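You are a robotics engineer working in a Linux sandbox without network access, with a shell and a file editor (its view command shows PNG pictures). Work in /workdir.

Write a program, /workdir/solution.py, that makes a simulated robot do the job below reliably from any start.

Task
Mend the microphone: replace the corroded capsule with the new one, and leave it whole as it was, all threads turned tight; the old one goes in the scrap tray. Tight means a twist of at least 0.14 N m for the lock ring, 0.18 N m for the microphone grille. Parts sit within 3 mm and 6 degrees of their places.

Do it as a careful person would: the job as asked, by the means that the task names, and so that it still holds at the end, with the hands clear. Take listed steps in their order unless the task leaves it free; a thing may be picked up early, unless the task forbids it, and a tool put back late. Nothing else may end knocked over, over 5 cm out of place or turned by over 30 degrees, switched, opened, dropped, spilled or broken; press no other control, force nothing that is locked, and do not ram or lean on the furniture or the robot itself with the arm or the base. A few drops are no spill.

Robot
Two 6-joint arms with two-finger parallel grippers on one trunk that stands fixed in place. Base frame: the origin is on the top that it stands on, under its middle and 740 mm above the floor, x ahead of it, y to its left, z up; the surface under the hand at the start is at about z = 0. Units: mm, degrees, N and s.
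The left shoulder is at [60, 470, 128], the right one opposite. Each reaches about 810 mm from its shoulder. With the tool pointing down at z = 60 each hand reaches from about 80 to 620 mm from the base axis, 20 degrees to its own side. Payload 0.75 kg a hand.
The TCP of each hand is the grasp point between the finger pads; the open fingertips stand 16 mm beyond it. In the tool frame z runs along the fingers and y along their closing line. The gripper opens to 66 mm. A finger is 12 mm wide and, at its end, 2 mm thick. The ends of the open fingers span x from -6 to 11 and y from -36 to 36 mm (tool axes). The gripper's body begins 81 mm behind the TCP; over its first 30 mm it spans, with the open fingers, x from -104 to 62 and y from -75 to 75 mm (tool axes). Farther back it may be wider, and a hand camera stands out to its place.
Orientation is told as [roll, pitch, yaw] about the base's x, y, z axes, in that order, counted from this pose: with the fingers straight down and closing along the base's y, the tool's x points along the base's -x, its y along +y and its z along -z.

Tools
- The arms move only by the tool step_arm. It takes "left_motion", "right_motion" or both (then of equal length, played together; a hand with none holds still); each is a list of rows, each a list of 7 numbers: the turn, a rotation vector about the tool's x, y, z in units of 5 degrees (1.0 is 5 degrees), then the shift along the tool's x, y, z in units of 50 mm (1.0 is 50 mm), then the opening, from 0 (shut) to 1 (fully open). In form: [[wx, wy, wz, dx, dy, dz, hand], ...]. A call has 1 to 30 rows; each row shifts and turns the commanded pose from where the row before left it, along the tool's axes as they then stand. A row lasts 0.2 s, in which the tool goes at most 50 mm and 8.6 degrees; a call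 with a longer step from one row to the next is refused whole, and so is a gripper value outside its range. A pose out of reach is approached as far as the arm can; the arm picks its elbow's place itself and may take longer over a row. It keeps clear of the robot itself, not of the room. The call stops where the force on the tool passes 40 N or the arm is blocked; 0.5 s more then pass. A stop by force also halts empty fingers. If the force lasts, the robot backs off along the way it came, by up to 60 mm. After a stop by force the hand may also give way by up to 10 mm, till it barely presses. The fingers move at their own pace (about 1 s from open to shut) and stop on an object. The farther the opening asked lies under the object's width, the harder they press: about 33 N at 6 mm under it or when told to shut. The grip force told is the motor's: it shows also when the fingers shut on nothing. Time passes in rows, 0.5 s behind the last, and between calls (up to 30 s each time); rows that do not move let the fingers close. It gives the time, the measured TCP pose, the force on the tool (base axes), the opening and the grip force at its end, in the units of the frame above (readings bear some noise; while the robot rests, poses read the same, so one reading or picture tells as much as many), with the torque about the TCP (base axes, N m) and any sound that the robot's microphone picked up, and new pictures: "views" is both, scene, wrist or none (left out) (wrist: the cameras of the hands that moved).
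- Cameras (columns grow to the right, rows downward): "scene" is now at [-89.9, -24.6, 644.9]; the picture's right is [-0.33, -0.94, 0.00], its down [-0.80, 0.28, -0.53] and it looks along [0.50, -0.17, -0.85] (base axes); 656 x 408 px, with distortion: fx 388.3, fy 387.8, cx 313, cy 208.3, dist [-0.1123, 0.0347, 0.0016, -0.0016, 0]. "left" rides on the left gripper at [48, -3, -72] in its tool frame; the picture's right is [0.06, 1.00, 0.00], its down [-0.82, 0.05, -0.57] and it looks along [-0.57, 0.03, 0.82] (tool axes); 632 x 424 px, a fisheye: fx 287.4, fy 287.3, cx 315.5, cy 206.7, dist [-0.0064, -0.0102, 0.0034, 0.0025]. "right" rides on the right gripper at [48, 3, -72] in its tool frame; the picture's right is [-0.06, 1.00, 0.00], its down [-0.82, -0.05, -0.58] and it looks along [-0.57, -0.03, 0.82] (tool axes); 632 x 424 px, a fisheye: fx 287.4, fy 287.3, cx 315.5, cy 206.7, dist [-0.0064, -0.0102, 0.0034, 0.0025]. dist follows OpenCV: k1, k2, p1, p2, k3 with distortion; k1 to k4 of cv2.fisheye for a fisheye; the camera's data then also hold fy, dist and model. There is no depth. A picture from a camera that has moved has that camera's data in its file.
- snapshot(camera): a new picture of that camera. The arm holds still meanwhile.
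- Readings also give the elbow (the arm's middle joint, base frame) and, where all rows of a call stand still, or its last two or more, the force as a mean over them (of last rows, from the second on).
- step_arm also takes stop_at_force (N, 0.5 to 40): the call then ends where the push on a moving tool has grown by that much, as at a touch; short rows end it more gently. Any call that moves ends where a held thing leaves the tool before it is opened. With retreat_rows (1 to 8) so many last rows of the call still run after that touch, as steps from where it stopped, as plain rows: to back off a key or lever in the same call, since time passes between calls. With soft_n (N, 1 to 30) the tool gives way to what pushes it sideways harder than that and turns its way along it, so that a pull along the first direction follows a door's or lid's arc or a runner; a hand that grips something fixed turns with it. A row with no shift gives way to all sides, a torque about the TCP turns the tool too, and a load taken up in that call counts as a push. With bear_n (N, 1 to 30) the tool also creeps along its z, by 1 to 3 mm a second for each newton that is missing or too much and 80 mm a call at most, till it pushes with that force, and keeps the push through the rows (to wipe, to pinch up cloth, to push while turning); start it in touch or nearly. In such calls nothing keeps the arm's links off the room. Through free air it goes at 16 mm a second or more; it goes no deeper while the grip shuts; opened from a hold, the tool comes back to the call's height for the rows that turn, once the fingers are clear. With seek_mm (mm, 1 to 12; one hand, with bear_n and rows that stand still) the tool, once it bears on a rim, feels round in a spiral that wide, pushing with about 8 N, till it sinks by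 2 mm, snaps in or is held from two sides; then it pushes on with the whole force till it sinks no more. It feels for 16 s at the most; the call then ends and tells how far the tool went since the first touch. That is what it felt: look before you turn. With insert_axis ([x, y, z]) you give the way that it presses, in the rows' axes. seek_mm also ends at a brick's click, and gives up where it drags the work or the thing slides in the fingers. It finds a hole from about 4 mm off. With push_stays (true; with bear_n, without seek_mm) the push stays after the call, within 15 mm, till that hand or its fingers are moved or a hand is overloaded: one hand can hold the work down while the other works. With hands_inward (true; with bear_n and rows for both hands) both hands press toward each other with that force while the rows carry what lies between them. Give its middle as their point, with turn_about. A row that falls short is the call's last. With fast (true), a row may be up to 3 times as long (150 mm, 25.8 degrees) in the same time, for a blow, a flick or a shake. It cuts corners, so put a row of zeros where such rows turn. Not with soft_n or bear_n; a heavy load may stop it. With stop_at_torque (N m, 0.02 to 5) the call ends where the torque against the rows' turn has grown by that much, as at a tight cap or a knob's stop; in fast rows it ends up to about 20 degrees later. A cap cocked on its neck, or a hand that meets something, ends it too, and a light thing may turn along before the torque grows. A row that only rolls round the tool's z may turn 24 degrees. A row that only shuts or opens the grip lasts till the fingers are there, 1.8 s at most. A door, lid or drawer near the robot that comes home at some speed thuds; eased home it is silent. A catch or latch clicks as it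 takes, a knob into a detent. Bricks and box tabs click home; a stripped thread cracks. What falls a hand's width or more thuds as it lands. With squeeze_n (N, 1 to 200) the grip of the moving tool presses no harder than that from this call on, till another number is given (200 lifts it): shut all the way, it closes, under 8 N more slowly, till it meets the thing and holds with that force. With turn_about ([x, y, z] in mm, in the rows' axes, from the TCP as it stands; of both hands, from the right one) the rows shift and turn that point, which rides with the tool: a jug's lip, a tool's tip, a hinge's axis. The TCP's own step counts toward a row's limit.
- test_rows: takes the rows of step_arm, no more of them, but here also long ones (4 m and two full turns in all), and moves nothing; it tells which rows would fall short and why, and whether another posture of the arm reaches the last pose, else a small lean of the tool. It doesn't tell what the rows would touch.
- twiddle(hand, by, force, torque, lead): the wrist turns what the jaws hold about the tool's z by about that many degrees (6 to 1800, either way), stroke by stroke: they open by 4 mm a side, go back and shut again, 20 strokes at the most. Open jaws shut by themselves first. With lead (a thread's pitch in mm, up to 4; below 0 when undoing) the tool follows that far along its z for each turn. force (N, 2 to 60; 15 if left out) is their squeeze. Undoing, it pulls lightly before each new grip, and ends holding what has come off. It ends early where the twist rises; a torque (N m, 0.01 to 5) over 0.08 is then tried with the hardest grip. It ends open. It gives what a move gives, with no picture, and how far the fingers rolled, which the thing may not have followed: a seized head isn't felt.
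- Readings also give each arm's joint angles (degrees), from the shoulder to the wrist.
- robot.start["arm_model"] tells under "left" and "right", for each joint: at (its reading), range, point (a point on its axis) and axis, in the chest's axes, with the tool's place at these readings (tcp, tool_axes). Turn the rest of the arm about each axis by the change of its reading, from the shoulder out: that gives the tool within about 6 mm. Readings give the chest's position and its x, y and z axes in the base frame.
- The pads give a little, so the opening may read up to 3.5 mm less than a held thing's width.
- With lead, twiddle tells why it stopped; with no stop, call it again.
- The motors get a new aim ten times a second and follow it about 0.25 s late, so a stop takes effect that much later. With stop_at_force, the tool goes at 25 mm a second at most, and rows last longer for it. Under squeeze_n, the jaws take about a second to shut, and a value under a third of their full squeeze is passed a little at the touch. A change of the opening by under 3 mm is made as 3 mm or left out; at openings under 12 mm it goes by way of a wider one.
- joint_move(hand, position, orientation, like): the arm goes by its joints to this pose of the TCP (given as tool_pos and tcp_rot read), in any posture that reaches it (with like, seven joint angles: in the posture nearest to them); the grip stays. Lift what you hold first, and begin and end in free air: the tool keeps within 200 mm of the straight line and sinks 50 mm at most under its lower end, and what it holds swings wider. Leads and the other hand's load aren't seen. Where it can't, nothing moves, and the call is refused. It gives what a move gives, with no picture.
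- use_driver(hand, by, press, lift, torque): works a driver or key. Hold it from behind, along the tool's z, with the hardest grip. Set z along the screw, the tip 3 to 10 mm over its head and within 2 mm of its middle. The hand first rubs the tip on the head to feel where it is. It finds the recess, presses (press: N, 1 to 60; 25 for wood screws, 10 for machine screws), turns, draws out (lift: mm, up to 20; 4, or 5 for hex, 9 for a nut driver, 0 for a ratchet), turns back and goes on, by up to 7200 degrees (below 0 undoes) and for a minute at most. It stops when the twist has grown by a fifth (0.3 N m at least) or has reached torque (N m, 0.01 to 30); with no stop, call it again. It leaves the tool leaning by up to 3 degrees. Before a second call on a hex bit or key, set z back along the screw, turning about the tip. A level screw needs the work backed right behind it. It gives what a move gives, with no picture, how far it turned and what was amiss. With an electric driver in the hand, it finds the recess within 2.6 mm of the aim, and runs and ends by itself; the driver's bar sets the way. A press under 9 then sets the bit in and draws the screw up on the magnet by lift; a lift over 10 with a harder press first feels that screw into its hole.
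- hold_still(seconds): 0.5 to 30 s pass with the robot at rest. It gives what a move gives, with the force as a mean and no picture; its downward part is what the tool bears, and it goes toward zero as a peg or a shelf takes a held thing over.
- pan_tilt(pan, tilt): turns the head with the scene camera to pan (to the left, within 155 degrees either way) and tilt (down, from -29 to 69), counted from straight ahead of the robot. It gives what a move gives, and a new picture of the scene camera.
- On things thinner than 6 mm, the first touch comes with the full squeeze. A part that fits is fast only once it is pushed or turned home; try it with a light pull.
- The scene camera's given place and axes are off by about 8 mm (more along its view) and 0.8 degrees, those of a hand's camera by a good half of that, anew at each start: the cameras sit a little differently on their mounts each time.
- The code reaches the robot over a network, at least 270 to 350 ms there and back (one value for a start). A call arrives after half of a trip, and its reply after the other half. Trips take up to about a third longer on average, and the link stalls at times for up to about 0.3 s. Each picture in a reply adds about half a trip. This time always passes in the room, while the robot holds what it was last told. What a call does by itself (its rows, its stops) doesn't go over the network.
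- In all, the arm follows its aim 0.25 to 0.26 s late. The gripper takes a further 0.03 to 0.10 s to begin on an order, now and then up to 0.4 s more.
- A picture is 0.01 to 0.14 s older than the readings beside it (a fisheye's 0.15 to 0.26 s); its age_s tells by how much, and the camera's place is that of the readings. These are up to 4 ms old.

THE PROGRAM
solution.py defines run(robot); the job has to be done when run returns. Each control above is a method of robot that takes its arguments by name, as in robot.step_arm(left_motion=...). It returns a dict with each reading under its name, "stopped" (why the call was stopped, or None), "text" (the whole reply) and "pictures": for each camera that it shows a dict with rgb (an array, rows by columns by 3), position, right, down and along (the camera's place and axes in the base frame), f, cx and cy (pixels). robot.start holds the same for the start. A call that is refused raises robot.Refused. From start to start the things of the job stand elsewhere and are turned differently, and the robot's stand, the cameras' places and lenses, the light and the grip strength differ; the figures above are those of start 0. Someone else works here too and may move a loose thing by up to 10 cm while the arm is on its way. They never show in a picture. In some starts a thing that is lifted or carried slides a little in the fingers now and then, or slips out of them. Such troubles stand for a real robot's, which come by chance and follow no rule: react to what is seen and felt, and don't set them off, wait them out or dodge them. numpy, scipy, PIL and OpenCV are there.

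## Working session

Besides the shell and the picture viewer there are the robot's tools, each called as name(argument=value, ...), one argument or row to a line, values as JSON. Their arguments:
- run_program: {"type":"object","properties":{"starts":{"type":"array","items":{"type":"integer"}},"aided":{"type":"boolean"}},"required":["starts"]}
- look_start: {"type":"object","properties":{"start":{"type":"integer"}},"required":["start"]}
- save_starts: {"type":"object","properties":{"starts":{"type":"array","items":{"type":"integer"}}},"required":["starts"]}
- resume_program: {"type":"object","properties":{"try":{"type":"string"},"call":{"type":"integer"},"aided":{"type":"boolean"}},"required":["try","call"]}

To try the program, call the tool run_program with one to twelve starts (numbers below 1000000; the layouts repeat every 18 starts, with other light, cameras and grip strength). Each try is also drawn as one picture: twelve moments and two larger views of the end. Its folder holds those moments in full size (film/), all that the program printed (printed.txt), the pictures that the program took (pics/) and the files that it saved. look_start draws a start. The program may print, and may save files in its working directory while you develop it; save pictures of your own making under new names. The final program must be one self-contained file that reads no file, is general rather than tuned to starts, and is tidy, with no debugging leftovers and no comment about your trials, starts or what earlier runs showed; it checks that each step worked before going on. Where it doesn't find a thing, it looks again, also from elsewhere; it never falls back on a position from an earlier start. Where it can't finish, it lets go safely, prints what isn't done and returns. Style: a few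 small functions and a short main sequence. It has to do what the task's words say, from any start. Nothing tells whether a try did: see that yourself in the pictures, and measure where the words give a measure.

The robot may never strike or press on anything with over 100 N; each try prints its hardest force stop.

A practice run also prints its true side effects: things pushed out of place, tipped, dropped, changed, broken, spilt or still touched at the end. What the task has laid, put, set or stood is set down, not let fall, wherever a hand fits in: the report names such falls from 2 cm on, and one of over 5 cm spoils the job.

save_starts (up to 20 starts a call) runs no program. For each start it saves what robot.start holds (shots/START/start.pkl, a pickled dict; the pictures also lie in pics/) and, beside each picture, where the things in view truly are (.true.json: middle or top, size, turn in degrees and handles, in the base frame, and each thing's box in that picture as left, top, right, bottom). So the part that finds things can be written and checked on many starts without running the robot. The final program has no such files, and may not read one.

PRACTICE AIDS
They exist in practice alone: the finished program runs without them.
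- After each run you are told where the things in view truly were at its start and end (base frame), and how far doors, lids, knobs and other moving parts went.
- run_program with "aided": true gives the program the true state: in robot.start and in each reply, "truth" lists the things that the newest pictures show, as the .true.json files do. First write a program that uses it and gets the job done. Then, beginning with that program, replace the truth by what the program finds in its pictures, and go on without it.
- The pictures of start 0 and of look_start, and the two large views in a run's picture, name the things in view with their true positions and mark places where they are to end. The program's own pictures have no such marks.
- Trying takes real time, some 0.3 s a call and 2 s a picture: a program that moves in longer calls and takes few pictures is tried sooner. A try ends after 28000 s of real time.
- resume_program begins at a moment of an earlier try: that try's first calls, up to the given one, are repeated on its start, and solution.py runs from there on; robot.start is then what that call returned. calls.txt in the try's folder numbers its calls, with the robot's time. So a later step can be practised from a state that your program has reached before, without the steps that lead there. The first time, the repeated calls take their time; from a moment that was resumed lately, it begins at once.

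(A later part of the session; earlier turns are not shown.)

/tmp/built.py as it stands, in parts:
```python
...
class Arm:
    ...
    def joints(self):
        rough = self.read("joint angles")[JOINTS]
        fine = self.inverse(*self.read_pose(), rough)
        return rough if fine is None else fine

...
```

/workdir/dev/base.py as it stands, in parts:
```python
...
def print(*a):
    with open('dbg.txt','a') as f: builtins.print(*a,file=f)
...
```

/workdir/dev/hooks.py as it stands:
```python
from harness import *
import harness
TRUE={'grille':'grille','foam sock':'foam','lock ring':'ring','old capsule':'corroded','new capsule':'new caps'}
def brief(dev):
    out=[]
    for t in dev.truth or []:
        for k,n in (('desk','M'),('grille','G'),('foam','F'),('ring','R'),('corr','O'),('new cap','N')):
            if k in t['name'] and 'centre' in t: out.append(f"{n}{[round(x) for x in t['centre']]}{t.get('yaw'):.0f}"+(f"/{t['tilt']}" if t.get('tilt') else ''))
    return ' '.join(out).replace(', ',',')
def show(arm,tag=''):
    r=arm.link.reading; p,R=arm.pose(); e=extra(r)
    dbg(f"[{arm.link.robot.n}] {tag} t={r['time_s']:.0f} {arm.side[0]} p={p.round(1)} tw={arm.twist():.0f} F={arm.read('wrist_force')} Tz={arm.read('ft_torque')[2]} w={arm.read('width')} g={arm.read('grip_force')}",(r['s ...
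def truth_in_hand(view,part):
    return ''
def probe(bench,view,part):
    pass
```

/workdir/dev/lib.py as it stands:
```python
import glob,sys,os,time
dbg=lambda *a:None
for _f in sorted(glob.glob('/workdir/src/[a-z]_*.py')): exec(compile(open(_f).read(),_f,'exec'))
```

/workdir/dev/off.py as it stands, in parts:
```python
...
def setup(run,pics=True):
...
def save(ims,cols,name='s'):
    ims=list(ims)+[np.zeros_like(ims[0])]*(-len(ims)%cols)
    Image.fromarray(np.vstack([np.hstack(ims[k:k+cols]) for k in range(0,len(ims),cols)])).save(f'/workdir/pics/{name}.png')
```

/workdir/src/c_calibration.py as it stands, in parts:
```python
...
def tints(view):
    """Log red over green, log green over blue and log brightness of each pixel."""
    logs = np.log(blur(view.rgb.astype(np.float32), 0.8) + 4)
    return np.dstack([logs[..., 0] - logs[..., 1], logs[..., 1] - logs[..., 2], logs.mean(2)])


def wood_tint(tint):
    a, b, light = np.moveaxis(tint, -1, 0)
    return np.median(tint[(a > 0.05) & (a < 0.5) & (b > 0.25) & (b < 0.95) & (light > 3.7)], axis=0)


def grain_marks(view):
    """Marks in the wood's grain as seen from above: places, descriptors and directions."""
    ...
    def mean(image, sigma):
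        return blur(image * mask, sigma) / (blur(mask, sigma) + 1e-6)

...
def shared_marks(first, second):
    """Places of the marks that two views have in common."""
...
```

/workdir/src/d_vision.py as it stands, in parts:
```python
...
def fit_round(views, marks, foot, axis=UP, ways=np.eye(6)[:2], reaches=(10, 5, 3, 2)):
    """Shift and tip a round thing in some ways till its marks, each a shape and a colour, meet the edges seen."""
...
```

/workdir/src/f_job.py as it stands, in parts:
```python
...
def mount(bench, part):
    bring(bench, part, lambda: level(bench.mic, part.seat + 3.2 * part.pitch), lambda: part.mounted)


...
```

```bash
cd /workdir && cat src/f_job.py
```

```text
# ---------------------------------------------------------------- taking and putting

SLANTS = (0, -15, -30, -45)


def hand_points(opening):
    """Points on the outside of a hand, in its tool's axes."""
    fingers = [(x, side * (opening / 2 + 3 + 35 * t), 16 - 97 * t)
               for t in np.linspace(0, 1, 6) for x in (-6 - 10 * t, 11 + 10 * t) for side in (-1, 1)]
    body = [(x, y, z) for x in np.linspace(-104, 62, 8) for y in np.linspace(-75, 75, 7) for z in (-81, -120)
            if np.hypot(x, y) < 112]
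    return np.vstack([fingers, body, [(70, 0, -65)], circle(45, -170, 8), circle(45, -220, 8)])


class Grasp(NamedTuple):
    """A held part's foot and axis in the tool's axes, and what the jaws read on it."""
    foot: np.ndarray
    axis: np.ndarray
    width: float


def slanted(part, slant):
    """The grasp round a part's side in which its top leans toward the camera by an angle."""
    axis = np.array([np.sin(np.radians(slant)), 0, -np.cos(np.radians(slant))])
    return Grasp([0, 0, 9] - axis * (part.hold - 9), axis, part.width)


def grasps(part, before, after):
    """Grasps, best first, that serve to bring a part from one tilt to another."""
    for extra, sign in product((*SLANTS, 30, 45) if before == after else (0,), (1, -1) if before == 90 else (1,)):
        yield slanted(part, sign * ((before + after) / 2 + extra))
    if before == after == 90 and part.height < 50:
        yield from (Grasp(np.array([0, -sign * part.height / 2, 9]), np.array([0, sign, 0.0]), part.height - 2) for sign in (1, -1))


def hand_for(bench, arm, part, grasp, foot, axis, like=None):
    """The easiest hand pose that has a held part at a place."""
    middle, options = foot + axis * part.height / 2, []
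    steep = 0.97 if part.pitch and apart(foot, bench.mic) < 20 else 0.55
    for spin in range(0, 360, 10):
        axes = frame_of(axis) @ turn(UP * spin) @ frame_of(grasp.axis).T
        if axes[2, 2] < -steep and abs(axes[2, 1]) < (part.radius - 8) / 35:
            p = foot - axes @ grasp.foot
            gap = bench.clearance(part, middle, p + hand_points(grasp.width + 18) @ axes.T)
            away = np.linalg.norm(turn_of((arm.down(p, 0) if like is None else like).T @ axes))
            if gap > (6 if like is None else 1):
                options.append((away + (10 * max(0, 20 - gap) + 100 * abs(axes[2, 1])) * (like is None), p, axes))
    for _, p, axes in sorted(options, key=lambda option: option[0]):
        if all(arm.solve(at, axes, 36 if like is None else 22) is not None for at in (p, level(p, max(SAFE, p[2] + HOVER)))):
            return p, axes
    raise Setback(f"no hand pose suits the {part.name}")


def suits(bench, arm, part, grasp, foot, axis):
    with suppress(Setback):
        return hand_for(bench, arm, part, grasp, foot, axis)


def rests(bench, arm, part, spots, tilt):
    """Ways to set a part down at some spots: upright, or else so that it can be righted from there."""
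    for spot in spots:
        if tilt == 0:
            yield spot, UP
        elif tilt == 180 and suits(bench, arm, part, slanted(part, 135), spot + UP * part.height, -UP):
            yield spot + UP * part.height, -UP
        for heading in (0, 30, -30, 60, -60, 90, -90) * (tilt == 90):
            axis = turn(UP * (arm.bearing(spot) + heading)) @ [-1.0, 0, 0]
            foot = spot + UP * part.radius - axis * part.height / 2
            if suits(bench, arm, part, slanted(part, 45), foot, axis):
                yield foot, axis


def carries(bench, part, goal):
    """Carries that bring a part toward standing at a goal, best first: arm, grasp and the places it may go to."""
    arms = [part.holder] if part.holder else bench.nearest_arms(part.foot)
    tilt, takers = 90 - 90 * round(part.axis[2]), []
    if not tilt and not part.holder:
        yield from ((arm, slanted(part, slant), [(goal, UP)]) for slant in SLANTS for arm in arms)
        arms = bench.nearest_arms(goal)
        takers = arms[:1]
    for after, arm in product(sorted({max(tilt - 90, 0), tilt}), arms):
        spots = [spot for spot in bench.free_spots({arm, *takers}, part, part.foot)
                 if all(any(suits(bench, taker, part, slanted(part, slant), spot, UP) for slant in SLANTS) for taker in takers)]
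        for grasp in [part.grasp] if part.holder else grasps(part, tilt, after):
            yield arm, grasp, rests(bench, arm, part, spots, after)


def plan_carry(bench, part, goal):
    """The best carry that a hand can do; each second pick that fails moves on to another arm or grasp."""
    plans, choice = {}, part.misses // 2
    for arm, grasp, places in carries(bench, part, goal):
        if (arm, *grasp.axis) not in plans and (part.holder or suits(bench, arm, part, grasp, part.foot, part.axis)):
            if place := next((place for place in places if suits(bench, arm, part, grasp, *place)), None):
                plans[arm, *grasp.axis] = arm, grasp, *place
            if len(plans) > choice:
                break
    if not plans:
        part.known = False
        raise Setback(f"no hand can get at the {part.name}")
    return list(plans.values())[choice % len(plans)]


def hover(p, axes, at_mic):
    """The place to look from before a hand goes down; a slanted one draws back to see the microphone's foot."""
    return p + UP * HOVER - level(axes[:, 2], 0) * (p[2] + HOVER) * at_mic


def close_on(arm, part, squeeze):
    """Shut the fingers on a part; gives how much wider than its grasp they stay."""
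    excess = arm.grip(0, squeeze_n=squeeze) - part.grasp.width
    show(arm, 'closed on ' + part.name)  # dbg
    if not -part.give() < excess < 5:
        raise Setback(f"the fingers missed the {part.name}")
    return excess


def grip_true(arm, part):
    """Grip a part across two of its flats and without squashing it, if a few tries allow."""
    flat = part.flat * (part.grasp.axis[2] < -0.99)
    for _ in range(3):
        if -3 < close_on(arm, part, part.squeeze) < (1 if flat else 5):
            return
        arm.grip(part.grasp.width + 12)
        arm.roll(-np.copysign(flat / 4, arm.twist()))
    close_on(arm, part, part.squeeze)


def pick(bench, arm, part, grasp):
    """Take a part from the bench or off the microphone."""
    p, axes = hand_for(bench, arm, part, grasp, part.foot, part.axis)
    arm.opening, part.grasp, part.known = min(1.0, (grasp.width + 20) / 66), grasp, False
    arm.travel(hover(p, axes, part.mounted), axes)
    (bench.sight_mounted if part.mounted else bench.sight_part)(arm.look(), part)
    part.misses += 1
    p, axes = hand_for(bench, arm, part, grasp, part.foot, part.axis, like=axes)
    half = part.height / 2 if part.axis[2] else part.radius
    p[2] += max(0, part.middle()[2] - half + 2.5 - (p + hand_points(grasp.width) @ axes.T)[:, 2].min())
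    arm.settle(level(p, part.middle()[2] + half + 22), axes, 2.0)
    if not arm.descend(p, axes, 16.0):
        raise Setback(f"the hand met something on its way to the {part.name}")
    if part.mounted and part.pitch:
        unscrew(bench, arm, part)
    else:
        arm.settle(p, axes, 0.8, 8)
        grip_true(arm, part)
        p, axes = arm.pose()
        foot = axes.T @ (part.foot - p)
        axis = axes.T @ part.axis
        foot[1], axis[1] = grasp.foot[1], grasp.axis[1]
        part.grasp = Grasp(foot, unit(axis), grasp.width)
    part.holder, part.misses = arm, 0
    if part.mounted:
        part.mounted = False
        arm.rise(bench.mic_top() + 6 + part.hold, 14.0)


def sight_held(view, part):
    """Check that a part is still in the fingers, and measure a ring that has slid in them."""
    (p, axes), grasp = view.tool, part.grasp
    if part.holder.width() < grasp.width - part.give() - 1:
        part.foot, part.holder = level(p, 0), None
        raise Setback(f"the {part.name} slipped out")
    ways = np.r_[np.c_[axes.T, np.zeros((3, 3))], [[0, 0, 0, *axes[:, 1]]]]
    quality, foot, axis = fit_round([view], part.marks(), view.in_hand(grasp.foot), axes @ grasp.axis, ways, (12, 6, 3, 2))
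    foot, axis = axes.T @ (foot - p), axes.T @ axis
    dbg('   in hand', part.name, round(quality, 2), 'shift', foot - grasp.foot, 'pitch', np.degrees(np.arcsin(np.cross(grasp.axis, axis)[1])).round(1), truth_in_hand(view, part))  # dbg
    if len(part.marks()) > 1 and quality > 0.65:
        part.grasp = Grasp(foot, axis, grasp.width)


def lower(arm, p, axes):
    """Ease a held part down, wiggling it where it catches; gives how far above its place it stays."""
    for _ in range(3):
        with suppress(Setback):
            if arm.descend(p + UP * 2, axes, 10.0):
                arm.move(p - UP / 2, axes, 4.0)
        show(arm, f'lowered {arm.pose()[0][2] - p[2]:.1f}')  # dbg
        if arm.pose()[0][2] < p[2] + 6:
            break
        arm.roll(12, step=6)
        arm.roll(-12, step=6)
    return arm.pose()[0][2] - p[2]


def hook_on(bench, arm, part, axes):
    """Hook a soft sock over the capsule's edge, swing it upright and let it slide down between the fingers."""
    for aside, above, lean in ((5, 9, 18), (5, -1, 18), (-2, -2.5, 10), (-1, -7, 0)):
        leant = turn(axes[:, 1] * -lean) @ axes
        p = level(bench.mic, bench.mic_top() + above) + np.cross(UP, axes[:, 1]) * aside - leant @ part.grasp.foot
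        if above > 0:
            arm.settle(p, leant, 0.6, 10)
        else:
            with suppress(Setback):
                arm.move(p, leant, 3.0)
                arm.learn_sag()
    show(arm, 'hooked')  # dbg
    arm.grip(part.width + 6)


def smooth_down(bench, part):
    """Pinch the sock and stroke it down, from another side each time, till it is seen to sit."""
    arm, p = bench.nearest_arms(bench.mic)[0], level(bench.mic, part.seat + part.hold)
    bench.use(arm)
    for twist in (90, 0, 45, -45):
        axes, arm.opening = arm.down(p, twist), 1.0
        arm.travel(p + UP * HOVER, axes)
        arm.settle(p + UP * 38, axes, 2.0)
        arm.settle(p + UP * 10, axes, 1.0)
        arm.grip(0, squeeze_n=part.squeeze)
        with suppress(Setback):
            arm.move(p, axes, 3.0)
        show(arm, 'stroked')  # dbg
        arm.grip(part.width + 6)
        arm.grip(66)
        arm.rise(p[2] + HOVER)
        if bench.sight_mounted(arm.look(), part):
            return True
    return False


def put(bench, part, foot, axis):
    """Set a held part down, on the microphone or elsewhere, and see that it is there."""
    arm, on_mic = part.holder, apart(foot, bench.mic) < 20
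    p, axes = hand_for(bench, arm, part, part.grasp, foot, axis)
    arm.travel(hover(p, axes, on_mic), axes)
    view = arm.look()
    sight_held(view, part)
    if on_mic:
        bench.sight_mic(view, (12, 6, 3, 2))
        foot = level(bench.mic, foot[2])
    p, axes = hand_for(bench, arm, part, part.grasp, foot, axis, like=axes)
    if on_mic and part.soft:
        hook_on(bench, arm, part, axes)
    else:
        arm.settle(p + UP * (bench.mic_top() + 7 - foot[2] if on_mic else 12), axes, 0.6 if on_mic else 3.0, 10)
        show(arm, 'entry')  # dbg
        if lower(arm, p, axes) > (part.leeway if on_mic else 15):
            bench.room[apart(BENCH, foot) < 30], bench.in_doubt = 0, not on_mic
            raise Setback(f"the {part.name} doesn't go down")
    arm.grip(part.grasp.width + 20)
    part.foot, part.axis, part.mounted, part.holder = foot, axis, on_mic, None
    if on_mic and part.pitch:
        screw(bench, arm, part)
    arm.rise(p[2] + HOVER)
    if on_mic and axes[2, 2] > -0.97:
        arm.move(hover(p, axes, on_mic), axes, 25.0)
    if not on_mic:
        bench.sight_part(arm.look(), part)
    elif not (smooth_down(bench, part) if part.soft else bench.sight_mounted(arm.look(), part)):
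        raise Setback(f"the {part.name} isn't seated")
    part.known = True


# ---------------------------------------------------------------- threads

def regrip(bench, arm, part, rise, back, squeeze):
    """Let go, roll back by as many whole flats as an angle holds, and take the part again at its very middle.

    The hand then bears down a little, so that the microphone keeps its footing.
    """
    arm.grip(part.width + 17)
    arm.roll(int(back / part.flat) * part.flat)
    bench.sight_mic(arm.look())
    arm.settle(level(bench.mic, part.seat + rise + part.hold), arm.down(bench.mic), 0.6, 12)
    close_on(arm, part, squeeze)
    p, axes = arm.pose()
    arm.move(p - UP * 1.5, axes)


def unscrew(bench, arm, part):
    """Undo a part stroke by stroke till it lifts off and the microphone stays standing."""
    for stroke in range(8):
        regrip(bench, arm, part, min(stroke, 3) * part.pitch, -168 - arm.twist(), LIGHT if stroke else part.squeeze)
        if stroke == 0:
            arm.roll(50, step=10)
        arm.roll(166 - arm.twist(), step=16, squeeze_n=LIGHT)
        show(arm, 'unscrewed')  # dbg
        if stroke >= 3:
            close_on(arm, part, part.squeeze)
            p, axes = level(bench.mic, arm.pose()[0][2]), arm.down(bench.mic)
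            arm.move(p + UP * 14, axes, 4.0)
            raised = fit_round([arm.look()], FOOT, bench.mic, ways=np.eye(6)[:3])[1][2]
            show(arm, f'pulled, foot at {raised:.1f}')  # dbg
            if raised < 2.5:
                arm.learn_sag()
                return
            arm.move(p, axes, 4.0)
    raise Unfinished(f"the {part.name} doesn't come off")


def tighten(bench, arm, part, idle):
    """Turn on in small steps with a firm grip; True if the twist shows the thread to be tight."""
    regrip(bench, arm, part, 0, 90 * (arm.twist() < -135), part.squeeze)
    for _ in range(9):
        arm.roll(-3)
        twist = arm.read("ft_torque")[2] - idle
        show(arm, f'tighten {twist:.2f}')  # dbg
        if twist > part.twist + 0.18:
            break
    return twist > part.twist + 0.1


def screw(bench, arm, part):
    """Run a part down its thread with a light grip, then make it tight; one that binds early is not forced."""
    turned, idle = 0.0, []
    arm.settle(level(part.foot, part.foot[2] + part.hold), arm.down(bench.mic), 2.5)
    for _ in range(9):
        late = turned > 700
        regrip(bench, arm, part, max(3 - turned / 330, 0) * part.pitch, 168 - arm.twist(), MEDIUM if late else LIGHT)
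        before = arm.twist()
        stopped = arm.roll(-162 - before, -part.pitch - 1.5, step=8 if late else 12, stop_at_torque=0.12 if late else 0.2)["stopped"]
        turned += before - arm.twist()
        show(arm, f'screwed {turned:.0f}')  # dbg
        if not stopped:
            idle.append(arm.read("ft_torque")[2])
        elif turned > 800 and tighten(bench, arm, part, np.median(idle or [0.1])):
            arm.grip(part.width + 17)
            return
    raise Setback(f"the {part.name} doesn't run down its thread")


# ---------------------------------------------------------------- the job

def locate(bench, part):
    """Make sure of where a part is, with empty hands open; what isn't known is looked for."""
    if part.holder:
        with suppress(Setback):
            sight_held(part.holder.look(), part)
    for arm in bench.arms:
        if arm is not part.holder and arm.opening * 66 < part.width:
            arm.grip(part.width + 20)
        if apart(arm.pose()[0], bench.mic) < 30:
            arm.rise(SAFE, 14.0)
    if bench.in_doubt:
        bench.look_again(SURVEY[:3])
    if not (part.mounted or part.known or part.holder or apart(part.foot, bench.mic) > 40 and bench.inspect(part, part.foot)):
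        bench.search(part)
    if part.mounted:
        part.foot = level(bench.mic, part.seat)


def bring(bench, part, goal, there):
    """Carry a part toward the place that goal() gives till it is seen to be there(), looking anew after each setback."""
    setback = None
    for _ in range(14):
        try:
            locate(bench, part)
            if part.known and there():
                return
            arm, grasp, foot, axis = plan_carry(bench, part, goal())
            dbg('CARRY', part.name, arm.side, 'end' if abs(grasp.axis[1]) > 0.5 else round(np.degrees(np.arctan2(grasp.axis[0], -grasp.axis[2]))), part.foot, part.axis, '->', foot, axis)  # dbg
            if not part.holder:
                bench.use(arm)
                pick(bench, arm, part, grasp)
            put(bench, part, foot, axis)
        except Setback as error:
            setback = error
            dbg('SETBACK', setback)  # dbg
            for arm in bench.arms: show(arm, 'setback')  # dbg
    raise Unfinished(f"the {part.name} can't be brought to its place: {setback}")


def park(bench, part):
    bring(bench, part, lambda: next(bench.free_spots(bench.nearest_arms(bench.mic)[:1], part, bench.mic)), lambda: not part.mounted)


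def scrap(bench, part):
    bring(bench, part, lambda: level(bench.tray, TRAY_FLOOR), lambda: bench.in_tray(part.middle()))


def mount(bench, part):
    bring(bench, part, lambda: level(bench.mic, part.seat + 3.2 * part.pitch), lambda: part.mounted)


def withdraw(bench):
    """Set down what is still held, and take the hands away."""
    for part in bench.parts:
        if part.holder:
            with suppress(Unfinished):
                park(bench, part)
    for arm in bench.arms:
        with suppress(Setback):
            arm.grip(66)
            arm.rise(SAFE)
    with suppress(Setback):
        bench.use(None)


def run(robot):
    bench = Bench(robot)
    grille, foam, ring, old, new = bench.parts
    try:
        bench.start()
        for part in (grille, foam, ring):
            park(bench, part)
        scrap(bench, old)
        for part in (new, ring, foam, grille):
            mount(bench, part)
        bench.in_doubt, old.known = True, False
        scrap(bench, old)
        print("Done: the new capsule is in, both threads are tight and the old capsule is in the scrap tray.")
    except (Unfinished, Setback, robot.Refused) as reason:
        print("Not done:", reason)
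    withdraw(bench)
```

```bash
cd /workdir && head -60 runs/035_start25/dbg.txt | cut -c1-220; ls runs/035_start25; ls runs/035_start25/pics | head -80; cat dev/live.py dev/dropx.py
```

```text
calibration 0.21459292817106457 2023
fixtures [168.  60.   0.] 0.71170163 [ 196. -132.    0.] 0.67949134
CARRY grille left 0 [168.  60. 100.] [0. 0. 1.] -> [300. 120.   0.] [0. 0. 1.]
      [21] 028_left M[174,61,60]-115 N[155,221,18]115 G[174,61,134]-115
   mic [152.51  52.92] moved [-15.49  -7.08] 0.25
SETBACK the microphone isn't where it was
[21] setback t=56 l p=[171.8  60.  199.8] tw=3 F=[-1.9  5.1 -1.8] Tz=0.01 w=65.9 g=0.1  
[21] setback t=56 r p=[ 234.4 -329.6  258.8] tw=30 F=[ 2.7  1.4 -0.9] Tz=-0.04 w=65.9 g=0.2  
fixtures [172.  60.   0.] 0.66165835 [ 196. -132.    0.] 0.736245
CARRY grille left 0 [172.  60. 100.] [0. 0. 1.] -> [280.  212.    8.5] [0. 0. 1.]
      [32] 043_left M[174,61,60]-115 N[155,221,18]115 G[174,61,134]-115
   mic [152.38  53.77] moved [-19.62  -6.23] 0.28
SETBACK the microphone isn't where it was
[32] setback t=81 l p=[170.6  58.2 200.4] tw=3 F=[-1.9  5.8 -2.5] Tz=0.01 w=65.9 g=0.0  
[32] setback t=81 r p=[ 230.7 -329.4  258.2] tw=27 F=[2.1 2.5 1.5] Tz=0.0 w=65.9 g=0.1  
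fixtures [172.  60.   0.] 0.66194093 [ 196. -132.    0.] 0.75116765
CARRY grille left 0 [172.  60. 100.] [0. 0. 1.] -> [280.  212.    8.5] [0. 0. 1.]
      [43] 058_left M[174,61,60]-115 N[155,221,18]115 G[174,61,134]-115
   mic [152.04  53.22] moved [-19.96  -6.78] 0.26
SETBACK the microphone isn't where it was
[43] setback t=105 l p=[172.1  60.4 200.2] tw=3 F=[-2.2  6.  -3. ] Tz=0.0 w=65.9 g=0.1  
[43] setback t=105 r p=[ 231.4 -329.1  258.7] tw=27 F=[3.4 1.7 2.1] Tz=0.01 w=65.9 g=0.0  
fixtures [172.  60.   0.] 0.6565422 [ 200. -132.    0.] 0.75007784
CARRY grille left 0 [172.  60. 100.] [0. 0. 1.] -> [280.  212.    8.5] [0. 0. 1.]
      [54] 072_left M[174,61,60]-115 N[155,221,18]115 G[174,61,134]-115
   mic [152.32  53.54] moved [-19.68  -6.46] 0.28
SETBACK the microphone isn't where it was
[54] setback t=129 l p=[171.8  58.8 201.5] tw=3 F=[-1.2  6.6 -2.9] Tz=-0.01 w=65.9 g=0.0  
[54] setback t=129 r p=[ 230.9 -329.1  259.2] tw=26 F=[2.8 2.1 1.8] Tz=-0.01 w=65.9 g=0.1  
fixtures [172.  60.   0.] 0.6555761 [ 200. -132.    0.] 0.73650795
CARRY grille left 0 [172.  60. 100.] [0. 0. 1.] -> [280.  212.    8.5] [0. 0. 1.]
      [65] 085_left M[174,61,60]-115 N[155,221,18]115 G[174,61,134]-115
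   mic [152.35  53.34] moved [-19.65  -6.66] 0.25
SETBACK the microphone isn't where it was
[65] setback t=153 l p=[172.5  58.1 199.4] tw=3 F=[-2.9  5.1 -1.9] Tz=-0.02 w=65.9 g=0.1  
[65] setback t=153 r p=[ 230.4 -327.8  258.2] tw=26 F=[2.4 2.6 1.1] Tz=-0.02 w=65.9 g=0.0  
fixtures [172.  60.   0.] 0.63828135 [ 196. -132.    0.] 0.72793245
CARRY grille left 0 [172.  60. 100.] [0. 0. 1.] -> [280.  212.    8.5] [0. 0. 1.]
      [76] 099_left M[174,61,60]-115 N[155,221,18]115 G[174,61,134]-115
   mic [153.17  53.79] moved [-18.83  -6.21] 0.27
SETBACK the microphone isn't where it was
[76] setback t=178 l p=[173.1  59.5 200.1] tw=3 F=[-2.3  6.1 -3. ] Tz=0.01 w=65.9 g=0.0  
[76] setback t=178 r p=[ 230.1 -327.9  260.3] tw=26 F=[2.4 2.4 2. ] Tz=0.0 w=65.9 g=0.0  
fixtures [172.  60.   0.] 0.6605808 [ 196. -132.    0.] 0.7494111
CARRY grille left 0 [172.  60. 100.] [0. 0. 1.] -> [280.  212.    8.5] [0. 0. 1.]
      [87] 112_left M[174,61,60]-115 N[155,221,18]115 G[174,61,134]-115
   mic [152.34  53.58] moved [-19.66  -6.42] 0.32
   mounted grille 0 likeness 0.76 edges 0.45 [  3.36   0.18 -14.65]
   mounted grille 8 likeness 0.74 edges 0.42 [  2.71   0.14 -18.31]
      [96] 122_left M[142,69,80]-114/27 N[155,221,18]115 G[109,77,146]-114/27
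   mic [157.35  54.07] moved [5.01 0.5 ] 0.08
SETBACK the microphone isn't where it was
[96] setback t=214 l p=[167.2  54.6 137. ] tw=-143 F=[4.4 0.4 7.7] Tz=0.25 w=65.9 g=0.0  
[96] setback t=214 r p=[ 230.9 -328.5  259.3] tw=26 F=[1.5 1.7 0.4] Tz=0.01 w=65.9 g=0.2  
fixtures [168.  60.   0.] 0.64971507 [ 196. -132.    0.] 0.7516704
CARRY grille left 0 [168.  60. 100.] [0. 0. 1.] -> [300. 120.   0.] [0. 0. 1.]
      [111] 140_left M[174,59,60]-117 N[155,221,18]115 G[174,59,134]-117
   mic [149.97  52.07] moved [-18.03  -7.93] 0.28
SETBACK the microphone isn't where it was
[111] setback t=246 l p=[166.   59.5 203.7] tw=4 F=[-1.6  5.3 -2.7] Tz=0.01 w=65.9 g=0.1  
calls.txt
dbg.txt
film
film.png
log.pk
pics
printed.txt
solution.py
000_left.json
000_left.png
000_right.json
000_right.png
000_scene.json
000_scene.png
002_left.json
002_left.png
002_right.json
002_right.png
005_left.json
005_left.png
005_right.json
005_right.png
008_left.json
008_left.png
008_right.json
008_right.png
010_left.json
010_left.png
010_right.json
010_right.png
013_left.json
013_left.png
013_right.json
013_right.png
015_left.json
015_left.png
015_right.json
015_right.png
018_left.json
018_left.png
018_right.json
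018_right.png
020_left.json
020_left.png
020_right.json
020_right.png
023_left.json
023_left.png
023_right.json
023_right.png
028_left.json
028_left.png
033_left.json
033_left.png
033_right.json
033_right.png
035_left.json
035_left.png
035_right.json
035_right.png
039_left.json
039_left.png
039_right.json
039_right.png
043_left.json
043_left.png
048_left.json
048_left.png
048_right.json
048_right.png
050_left.json
050_left.png
050_right.json
050_right.png
053_left.json
053_left.png
053_right.json
053_right.png
058_left.json
058_left.png
063_left.json
063_left.png
063_right.json
063_right.png
065_left.json
065_left.png
065_right.json
065_right.png
import glob,sys,os,time,traceback
sys.path.insert(0,'/workdir/dev')
from hooks import *
for _f in sorted(glob.glob('/workdir/src/[a-z]_*.py')): exec(compile(open(_f).read(),_f,'exec'))
_look=Arm.look
def _look2(self):
    v=_look(self); d=self.link.robot; v.truth=d.truth
    if d.truth: dbg(f'      [{d.n}] {os.path.basename(read_last(d))[:-4]}',brief(d))
    return v
def read_last(d): return d.files({'pictures':{c:0 for c in d.last['pictures']}}).popitem()[1] or ''
Arm.look=_look2
def truth_in_hand(view,part):
    t=[t for t in view.truth or [] if TRUE[part.name] in t['name'] and 'centre' in t]
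    return ('true-tcp',np.array(t[0]['centre'])-view.tool[0],t[0].get('tilt')) if t else ''
def probe(bench,view,part):
    foot=level(bench.mic,part.seat); feet=foot+UP*np.arange(-6,25,1.0)[:,None]; s=likeness([view],part.skin,feet,UP)
    q,f,_=fit_round(view,part.marks,foot,ways=np.eye(6)[2:3],reaches=(6,3,2)); q3,f3,_=fit_round(view,part.marks,foot,ways=np.eye(6)[:3],reaches=(6,3,2))
    dbg('   probe',part.name,'likeness',s[6].round(2),'best',s.max().round(2),'at',s.argmax()-6,'| z fit',round(q,2),(f-foot)[2].round(1),'| xyz',round(q3,2),f3-foot)
_run=run
def run(robot,replay=None,upto=0):
    t=time.time(); dev=Dev(robot,replay,upto)
    try: _run(dev)
    except Exception: dbg(traceback.format_exc()); print(traceback.format_exc()[-600:])
    dbg('END calls',dev.n,'sim',dev.last['time_s'],'cpu',round(time.process_time()))
import sys; sys.path.insert(0,'/workdir/dev')
import live
from live import *
_put=live.put; _rest=live.rest_pose
state={'left':0,'rng':None}
def drop(bench,part,foot,axis):
    arm,rng=part.holder,state['rng']; p,axes=hand_for(bench,arm,part,part.grasp,foot,axis)
    wide=min(1,(part.grasp.width+12)/66); z=arm.pose()[0][2]
    if z<120 and rng.random()<0.3: arm.rise(rng.uniform(z+30,SAFE)); rows=[[0.]*6+[wide]]
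    else:
        arm.rise(SAFE); over=level(p,max(p[2],SAFE)); rows=arm.rows_to(arm.solve(over,axes)+arm.sag); k=rng.integers(len(rows))
        rows=rows[:k+3]
        for r in rows[k:]: r[6]=wide
    arm.play(rows); arm.grip(wide*66); arm.aim=arm.read_pose(); arm.grip(0); dbg('DROP',part.name,arm.pose()[0])
    raise Setback('injected')
def put(bench,part,foot,axis):
    if state['left']>0 and axis[2]>0.9 and not state.get('just'):
        state['left']-=1; return drop(bench,part,foot,axis)
    return _put(bench,part,foot,axis)
def rest_pose(views,part,near,floors):
    out=_rest(views,part,near,floors); t=[t for t in views[-1].truth or [] if TRUE[part.name] in t['name'] and 'centre' in t]
    d=views[-1].arm.link.robot
    dbg('REST',part.name,d.n,len(views),'near',near[:2],'est',round(out[0],2),out[1]+out[2]*part.height/2,out[2],'true',(t[0]['centre'],t[0]['tilt']) if t else None)
    return out
live.put=put; live.rest_pose=rest_pose
def experiment(robot,count):
    bench=Bench(robot); grille,foam,ring,old,new=bench.parts
    state['rng']=np.random.default_rng(int(robot.start['pictures']['left']['rgb'].sum())+SEED)
    bench.start(); res=[]
    for part in (grille,foam,ring,new):
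        for k in range(count):
            state['left']=1; goal=[None]
            def where():
                if goal[0] is None: goal[0]=next(bench.free_spots(bench.nearest_arms(bench.mic)[:1],part,bench.mic))
                return goal[0]
            try:
                bring(bench,part,where,lambda:state['left']==0 and not part.mounted and part.axis[2]>0.9 and goal[0] is not None and apart(part.foot,goal[0])<15); res.append(part.name[0]+'+')
            except (Unfinished,robot.Refused) as e:
                dbg('FAILED',part.name,e); res.append(part.name[0]+'-')
                for arm in bench.arms:
                    with suppress(Setback): arm.grip(66); arm.rise(SAFE)
                part.holder=None; break
    print(' '.join(res)); dbg('RESULT',' '.join(res)); withdraw(bench)
SEED=0
def install(count,seed=0):
    global SEED; SEED=seed
    live._run=lambda robot:experiment(robot,count)
    return live.run
def install_job(prob,seed=0):
    seen=set()
    def put2(bench,part,foot,axis):
        if state['rng'] is None: state['rng']=np.random.default_rng(int(bench.link.robot.start['pictures']['left']['rgb'].sum())+seed)
        key=part.name,bool(apart(foot,bench.mic)<20)
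        if key not in seen:
            seen.add(key)
            if state['rng'].random()<prob: return drop(bench,part,foot,axis)
        return _put(bench,part,foot,axis)
    live.put=put2
    return live.run
```

View /workdir/runs/035_start25/pics/028_left.png

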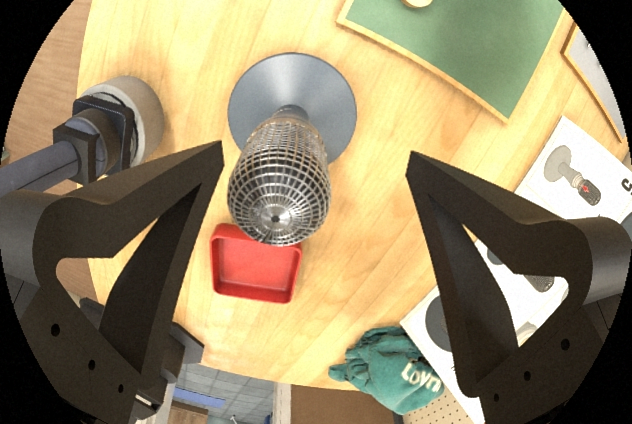

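```bash
cd /workdir && cat dev/hooks.py; ls dev; cat dev/off.py | head -40
```

```text
from harness import *
import harness
TRUE={'grille':'grille','foam sock':'foam','lock ring':'ring','old capsule':'corroded','new capsule':'new caps'}
def brief(dev):
    out=[]
    for t in dev.truth or []:
        for k,n in (('desk','M'),('grille','G'),('foam','F'),('ring','R'),('corr','O'),('new cap','N')):
            if k in t['name'] and 'centre' in t: out.append(f"{n}{[round(x) for x in t['centre']]}{t.get('yaw'):.0f}"+(f"/{t['tilt']}" if t.get('tilt') else ''))
    return ' '.join(out).replace(', ',',')
def show(arm,tag=''):
    r=arm.link.reading; p,R=arm.pose(); e=extra(r)
    dbg(f"[{arm.link.robot.n}] {tag} t={r['time_s']:.0f} {arm.side[0]} p={p.round(1)} tw={arm.twist():.0f} F={arm.read('wrist_force')} Tz={arm.read('ft_torque')[2]} w={arm.read('width')} g={arm.read('grip_force')}",(r['stopped'] or '')[:60],[x[:70] for x in e if 'commanded pose is now' not in x] or '')
def truth_in_hand(view,part):
    return ''
def probe(bench,view,part):
    pass
__pycache__
ba.py
ba2.py
base.py
build.py
cache_109582677.pk
cache_67174688.pk
cache_73309017.pk
cache_73309079.pk
cache_74677438.pk
cache_74678044.pk
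cache_76786702.pk
cache_77010910.pk
cache_77010920.pk
cache_78450636.pk
cache_83093743.pk
cache_83206213.pk
cache_83567841.pk
cache_84038898.pk
cache_85632243.pk
cache_85632576.pk
cache_89679553.pk
cache_90419366.pk
cache_91033189.pk
cache_93687581.pk
cache_93687839.pk
cache_95116186.pk
cache_95116191.pk
cache_96103236.pk
calls.py
cmd.py
core.py
d34.pk
dataset.py
drift.py
dropx.py
ds.py
ev1.py
ev2.py
ev3.py
ex.py
fake.py
foamx.py
fx.py
geo.py
harness.py
hooks.py
joints.py
kin.py
lib.py
live.py
m1.py
m2.py
off.py
rad.py
rad2.py
sb.py
sheet.py
sheet2.py
stub.sh
sumup.py
t1.py
t10.py
t11.py
t12.py
t13.py
t2.py
t3.py
t4.py
t5.py
t6.py
t7.py
t8.py
t9.py
u1.py
u2.py
u3.py
u4.py
x15.py
import sys,os; sys.path.insert(0,'/workdir/dev')
from lib import *; from harness import *
def setup(run,pics=True):
    log=read_log('/workdir/runs/'+run)
    class Rb: start=fat(log[0][2])
    link=Link(Rb); arms=[Arm(link,s) for s in ('left','right')]; views=[]
    for i,(name,k,r) in enumerate(log[1:],1):
        if 'left_tool_pos' in r: link.reading=r
        for a in arms:
            if a.side in r['pictures'] and (pics is True or len(views)<18 or i in pics):
                v=a.view(fat(r)); v.n=i; v.truth=r.get('truth'); v.file=r['pictures'][a.side]['file']; views.append(v)
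    key='/workdir/dev/cache_%s.pk'%abs(int(Rb.start['pictures']['left']['rgb'].sum()))
    if not os.path.exists(key):
        calibrate(arms,views[:18]); pickle.dump([(a.offsets,a.mount) for a in arms],open(key,'wb'))
    for a,(o,m) in zip(arms,pickle.load(open(key,'rb'))):
        a.offsets,a.mount=o,m; a.wood=np.median([wood_tint(tints(v)) for v in views[:18] if v.arm is a],0)
    for v in views: v.arm.place_camera(v)
    return log,arms,views
PAL=np.array([(200,170,110),(60,140,70),(150,150,170),(255,230,0),(255,110,0),(220,0,0),(0,0,0),(0,0,255)],np.uint8)
def paint(v,items,scale=2,col=(0,255,0)):
    im=cv2.resize(v.rgb,None,fx=scale,fy=scale,interpolation=cv2.INTER_CUBIC)
    for shape,foot,axis in items:
        for u in outline(v,shape,foot,frame_of(axis))[1][::2]: cv2.circle(im,tuple(np.round(((u+.5)*scale-.5)*16).astype(int)),12,col,-1,cv2.LINE_AA,4)
    return im
def save(ims,cols,name='s'):
    ims=list(ims)+[np.zeros_like(ims[0])]*(-len(ims)%cols)
    Image.fromarray(np.vstack([np.hstack(ims[k:k+cols]) for k in range(0,len(ims),cols)])).save(f'/workdir/pics/{name}.png')
```

```bash
cd /workdir && cat > /tmp/c25.py <<'E'
import sys; sys.path.insert(0,'/workdir/dev')
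from off import *
np.set_printoptions(precision=2,suppress=True,linewidth=200)
log,arms,views=setup('035_start25',pics=[21])
for a in arms: print(a.side,a.offsets,a.mount[0])
for v in views:
    q,f,_=fit_round([v],FOOT,np.array([170.,60,0]),reaches=(16,10,6,3,2))
    print(v.n,v.arm.side,v.tool[0].round(0),round(q,2),f, v.joints.round(0))
marks=[grain_marks(v) for v in views[:18]]
print([len(m[0]) for m in marks])
for i in range(18):
    print(' '.join('%4d'%len(shared_marks(marks[i],marks[j])[0]) for j in range(i)))
E
python /tmp/c25.py; grep -h calibration runs/035_*/dbg.txt runs/033_*/dbg.txt
```

```text
left [ 2.98  6.36 -8.91 -2.19  1.06  1.77] [ 75.38  -1.54 -57.31]
right [ 1.66  0.27 -0.15 -2.33 -0.67 -3.96] [ 40.77   5.5  -68.77]
2 left [211. 182. 290.] 0.69 [173.79  59.82   0.  ] [ 61. -13.  94.  -0.  99. -29.]
2 right [ 200. -220.  276.] 0.89 [169.43  61.78   0.  ] [ 61. -13.  95.  -1.  99. -29.]
4 left [260. 136. 228.] 0.09 [170.25  70.4    0.  ] [ 53.   7.  82.   8. 103.  34.]
4 right [ 250. -169.  225.] 0.51 [169.31  62.04   0.  ] [ 53.   7.  82.   8. 103.  34.]
6 left [289. 128. 242.] 0.08 [198.3   78.05   0.  ] [  59.    1.   88.  -10.   89. -106.]
6 right [ 282. -164.  234.] 0.39 [169.5  62.5   0. ] [  59.    2.   88.  -10.   89. -106.]
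8 left [329. 255. 147.] 0.32 [225.14  62.6    0.  ] [ 37.  -8. 116.  -0.  72. -93.]
8 right [ 302. -287.  135.] 0.89 [168.59  63.48   0.  ] [ 37.  -8. 117.  -1.  72. -93.]
10 left [144. 247. 146.] 0.69 [168.18  49.81   0.  ] [ 69. -21. 131.  -1.  80.  -1.]
10 right [ 136. -287.  127.] 0.9 [169.09  62.33   0.  ] [ 69. -21. 131.  -1.  80.  -1.]
12 left [169. 162. 250.] 0.78 [169.6   62.54   0.  ] [ 74.   8.  83. -11. 123. -18.]
12 right [ 171. -196.  245.] 0.7 [169.12  61.96   0.  ] [ 74.   8.  83. -11. 122. -19.]
14 left [214. 155. 229.] 0.38 [173.56  66.54   0.  ] [ 52.   0.  93.  19. 102. -36.]
14 right [ 202. -187.  221.] 0.9 [169.26  62.09   0.  ] [ 52.   1.  93.  19. 102. -37.]
16 left [230. 210. 250.] 0.54 [181.33  41.7    0.  ] [ 64. -35. 128. -17.  59. -16.]
16 right [ 221. -245.  221.] 0.46 [169.08  61.91   0.  ] [ 65. -35. 129. -17.  60. -16.]
18 left [223. 190. 278.] 0.43 [196.91  41.8    0.  ] [ 73. -19. 108. -24.  87. -49.]
18 right [ 220. -226.  260.] 0.9 [169.18  62.44   0.  ] [ 73. -19. 108. -25.  87. -49.]
21 left [172.  60. 200.] 0.28 [152.5   52.84   0.  ] [72.  7. 87.  2. 88.  3.]
[1085, 2244, 1418, 2244, 1029, 2240, 184, 2199, 403, 2231, 1704, 2245, 331, 2174, 1205, 2285, 1244, 2213]

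  21
   0    0
   0  101    0
   0    0    0    0
   0  124    0   97   25
   0    0    0    0    0    0
   0   90    0   69    0   89    0
   0    0    0    0    0    0    0    0
   0  102    0   81    0   75    0   43    0
   0   20    0   25    0   25    0    0    0    0
   0  132    0  108    0   93    0   51    0  107   27
   0    0    0    0    0    0    0    0    0    0    0    0
   0  108    0   87    0   95    0   68    0   62    0   76    0
   0    0    0    0    0    0    0    0    0    0    0    0    0    0
   0   89    0   73    0   50    0   39    0   78   22   47    0   83    0
   0    0    0    0    0   22    0    0    0    0    0    0    0    0    0    0
   0  122    0   91    0   78    0   84    0   64   20  118    0   76    0   63    0
calibration 0.18219494221566324 7021
calibration 0.19333747644613153 6346
calibration 0.19486987429649383 5988
calibration 0.20201964898719504 4060
calibration 0.19833494403316276 4282
calibration 0.21459292817106457 2023
calibration 0.19349086636326618 7279
calibration 0.1983577757347088 5325
calibration 0.2117184494927038 3282
calibration 0.20622689301315056 4973
calibration (np.float64(0.18390570210905094), 6544)
calibration (np.float64(0.17535609904070215), 7404)
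calibration (np.float64(0.19651551976710424), 5418)
calibration (np.float64(0.20517598718180485), 4340)
calibration (np.float64(0.15843093344044545), 7020)
calibration (np.float64(0.18959000758755618), 6921)
calibration (np.float64(0.20623159784415313), 6447)
calibration (np.float64(0.18586179825677007), 7369)
calibration (np.float64(0.20285793883578762), 6045)
calibration (np.float64(0.21037312851871492), 3625)
calibration (np.float64(0.18404301117906918), 6848)
calibration (np.float64(0.21323878300308907), 4909)
```

```bash
cd /workdir && cat > /tmp/c25b.py <<'E'
import sys; sys.path.insert(0,'/workdir/dev')
from off import *
np.set_printoptions(precision=2,suppress=True,linewidth=200)
log,arms,views=setup('035_start25',pics=[21])
ims=[]
for v in views[0:12:4]+views[1:2]:
    tint = tints(v); w=wood_tint(tint); print(w, (v.rgb==255).mean((0,1)))
    off = tint - w
    wood = ((abs(off[..., 0]) < 0.09) & (abs(off[..., 1]) < 0.16) & (off[..., 2] > -0.7)).astype(np.uint8)
    ims+= [v.rgb, v.rgb*wood[...,None]]
save(ims,2)
E
python /tmp/c25b.py
```

```text
[0.18 0.39 5.22] [0.19 0.08 0.02]
[0.15 0.4  5.28] [0.2  0.05 0.  ]
[0.17 0.38 5.22] [0.24 0.11 0.  ]
[0.17 0.34 5.2 ] [0. 0. 0.]
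```

View /workdir/pics/s.png

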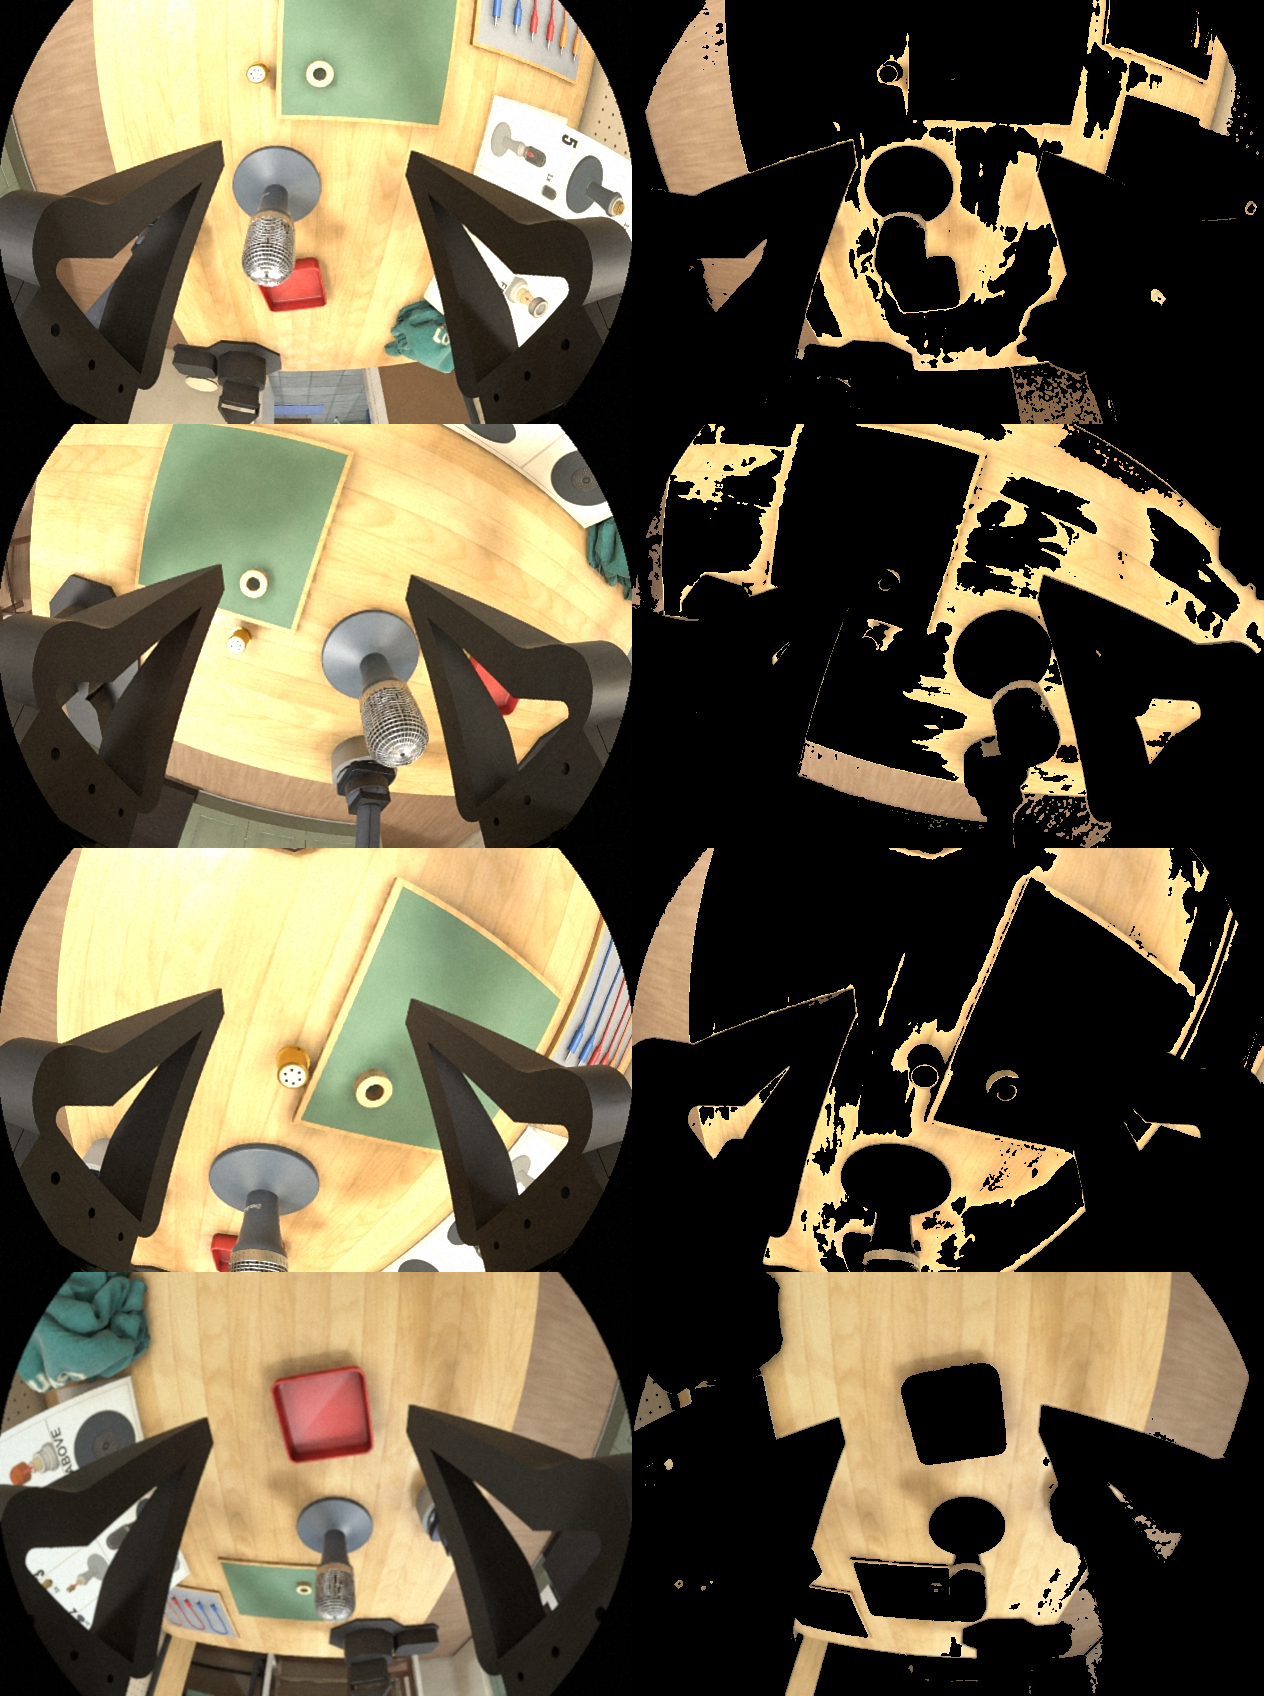

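```bash
cd /workdir && cat > /tmp/clip.py <<'E'
import glob,numpy as np,re,os
from PIL import Image
seen={}
for d in sorted(glob.glob('runs/*_start*')):
    s=int(d.split('start')[1])
    if os.path.exists(d+'/pics/010_left.png') and os.path.exists(d+'/pics/010_right.png') or len(glob.glob(d+'/pics/*'))>40: seen[s]=d
for s,d in sorted(seen.items()):
    out=[]
    for side in ('left','right'):
        fs=sorted(glob.glob(d+f'/pics/*_{side}.png'))[:10]
        ims=[np.array(Image.open(f)) for f in fs]
        out.append(' '.join('%.2f'%x for x in np.max([(im>=254).mean((0,1)) for im in ims],0))+' p90 '+str(np.median([np.percentile(im[...,0],80) for im in ims]).round()))
    print(s,d[5:8],' | '.join(out))
E
python /tmp/clip.py; ls shots
```

```text
0 033 0.22 0.05 0.00 p90 234.0 | 0.00 0.00 0.00 p90 196.0
1 034 0.25 0.08 0.04 p90 246.0 | 0.15 0.08 0.00 p90 222.0
2 033 0.00 0.00 0.00 p90 186.0 | 0.02 0.00 0.00 p90 205.0
3 034 0.14 0.04 0.00 p90 228.0 | 0.17 0.02 0.00 p90 225.0
4 033 0.12 0.02 0.00 p90 218.0 | 0.19 0.06 0.00 p90 242.0
5 034 0.05 0.02 0.00 p90 210.0 | 0.00 0.00 0.00 p90 171.0
6 033 0.00 0.00 0.00 p90 192.0 | 0.00 0.00 0.00 p90 190.0
7 034 0.00 0.00 0.00 p90 202.0 | 0.05 0.00 0.00 p90 212.0
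8 033 0.00 0.00 0.00 p90 204.0 | 0.00 0.00 0.00 p90 195.0
9 034 0.07 0.00 0.00 p90 194.0 | 0.13 0.07 0.00 p90 213.0
10 033 0.07 0.00 0.00 p90 213.0 | 0.00 0.00 0.00 p90 178.0
11 033 0.24 0.06 0.00 p90 252.0 | 0.01 0.00 0.00 p90 204.0
12 034 0.15 0.05 0.01 p90 239.0 | 0.29 0.09 0.05 p90 254.0
13 033 0.04 0.01 0.00 p90 203.0 | 0.00 0.00 0.00 p90 191.0
14 034 0.09 0.00 0.00 p90 222.0 | 0.11 0.01 0.00 p90 224.0
15 033 0.04 0.00 0.00 p90 202.0 | 0.00 0.00 0.00 p90 181.0
16 033 0.00 0.00 0.00 p90 165.0 | 0.00 0.00 0.00 p90 198.0
17 034 0.20 0.05 0.00 p90 228.0 | 0.07 0.08 0.01 p90 225.0
18 035 0.08 0.01 0.00 p90 208.0 | 0.00 0.00 0.00 p90 210.0
19 035 0.01 0.00 0.00 p90 212.0 | 0.03 0.00 0.00 p90 228.0
20 035 0.04 0.02 0.00 p90 200.0 | 0.03 0.02 0.00 p90 190.0
21 035 0.05 0.00 0.00 p90 212.0 | 0.00 0.00 0.00 p90 185.0
23 035 0.00 0.00 0.00 p90 189.0 | 0.00 0.00 0.00 p90 180.0
25 035 0.31 0.15 0.06 p90 254.0 | 0.04 0.02 0.00 p90 227.0
26 035 0.01 0.00 0.00 p90 200.0 | 0.04 0.00 0.00 p90 199.0
27 035 0.00 0.00 0.00 p90 174.0 | 0.00 0.00 0.00 p90 174.0
30 035 0.00 0.00 0.00 p90 196.0 | 0.16 0.05 0.00 p90 224.0
33 035 0.00 0.00 0.00 p90 184.0 | 0.00 0.00 0.00 p90 187.0
0
1
10
11
12
13
14
15
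16
17
2
3
4
5
6
7
8
9
```

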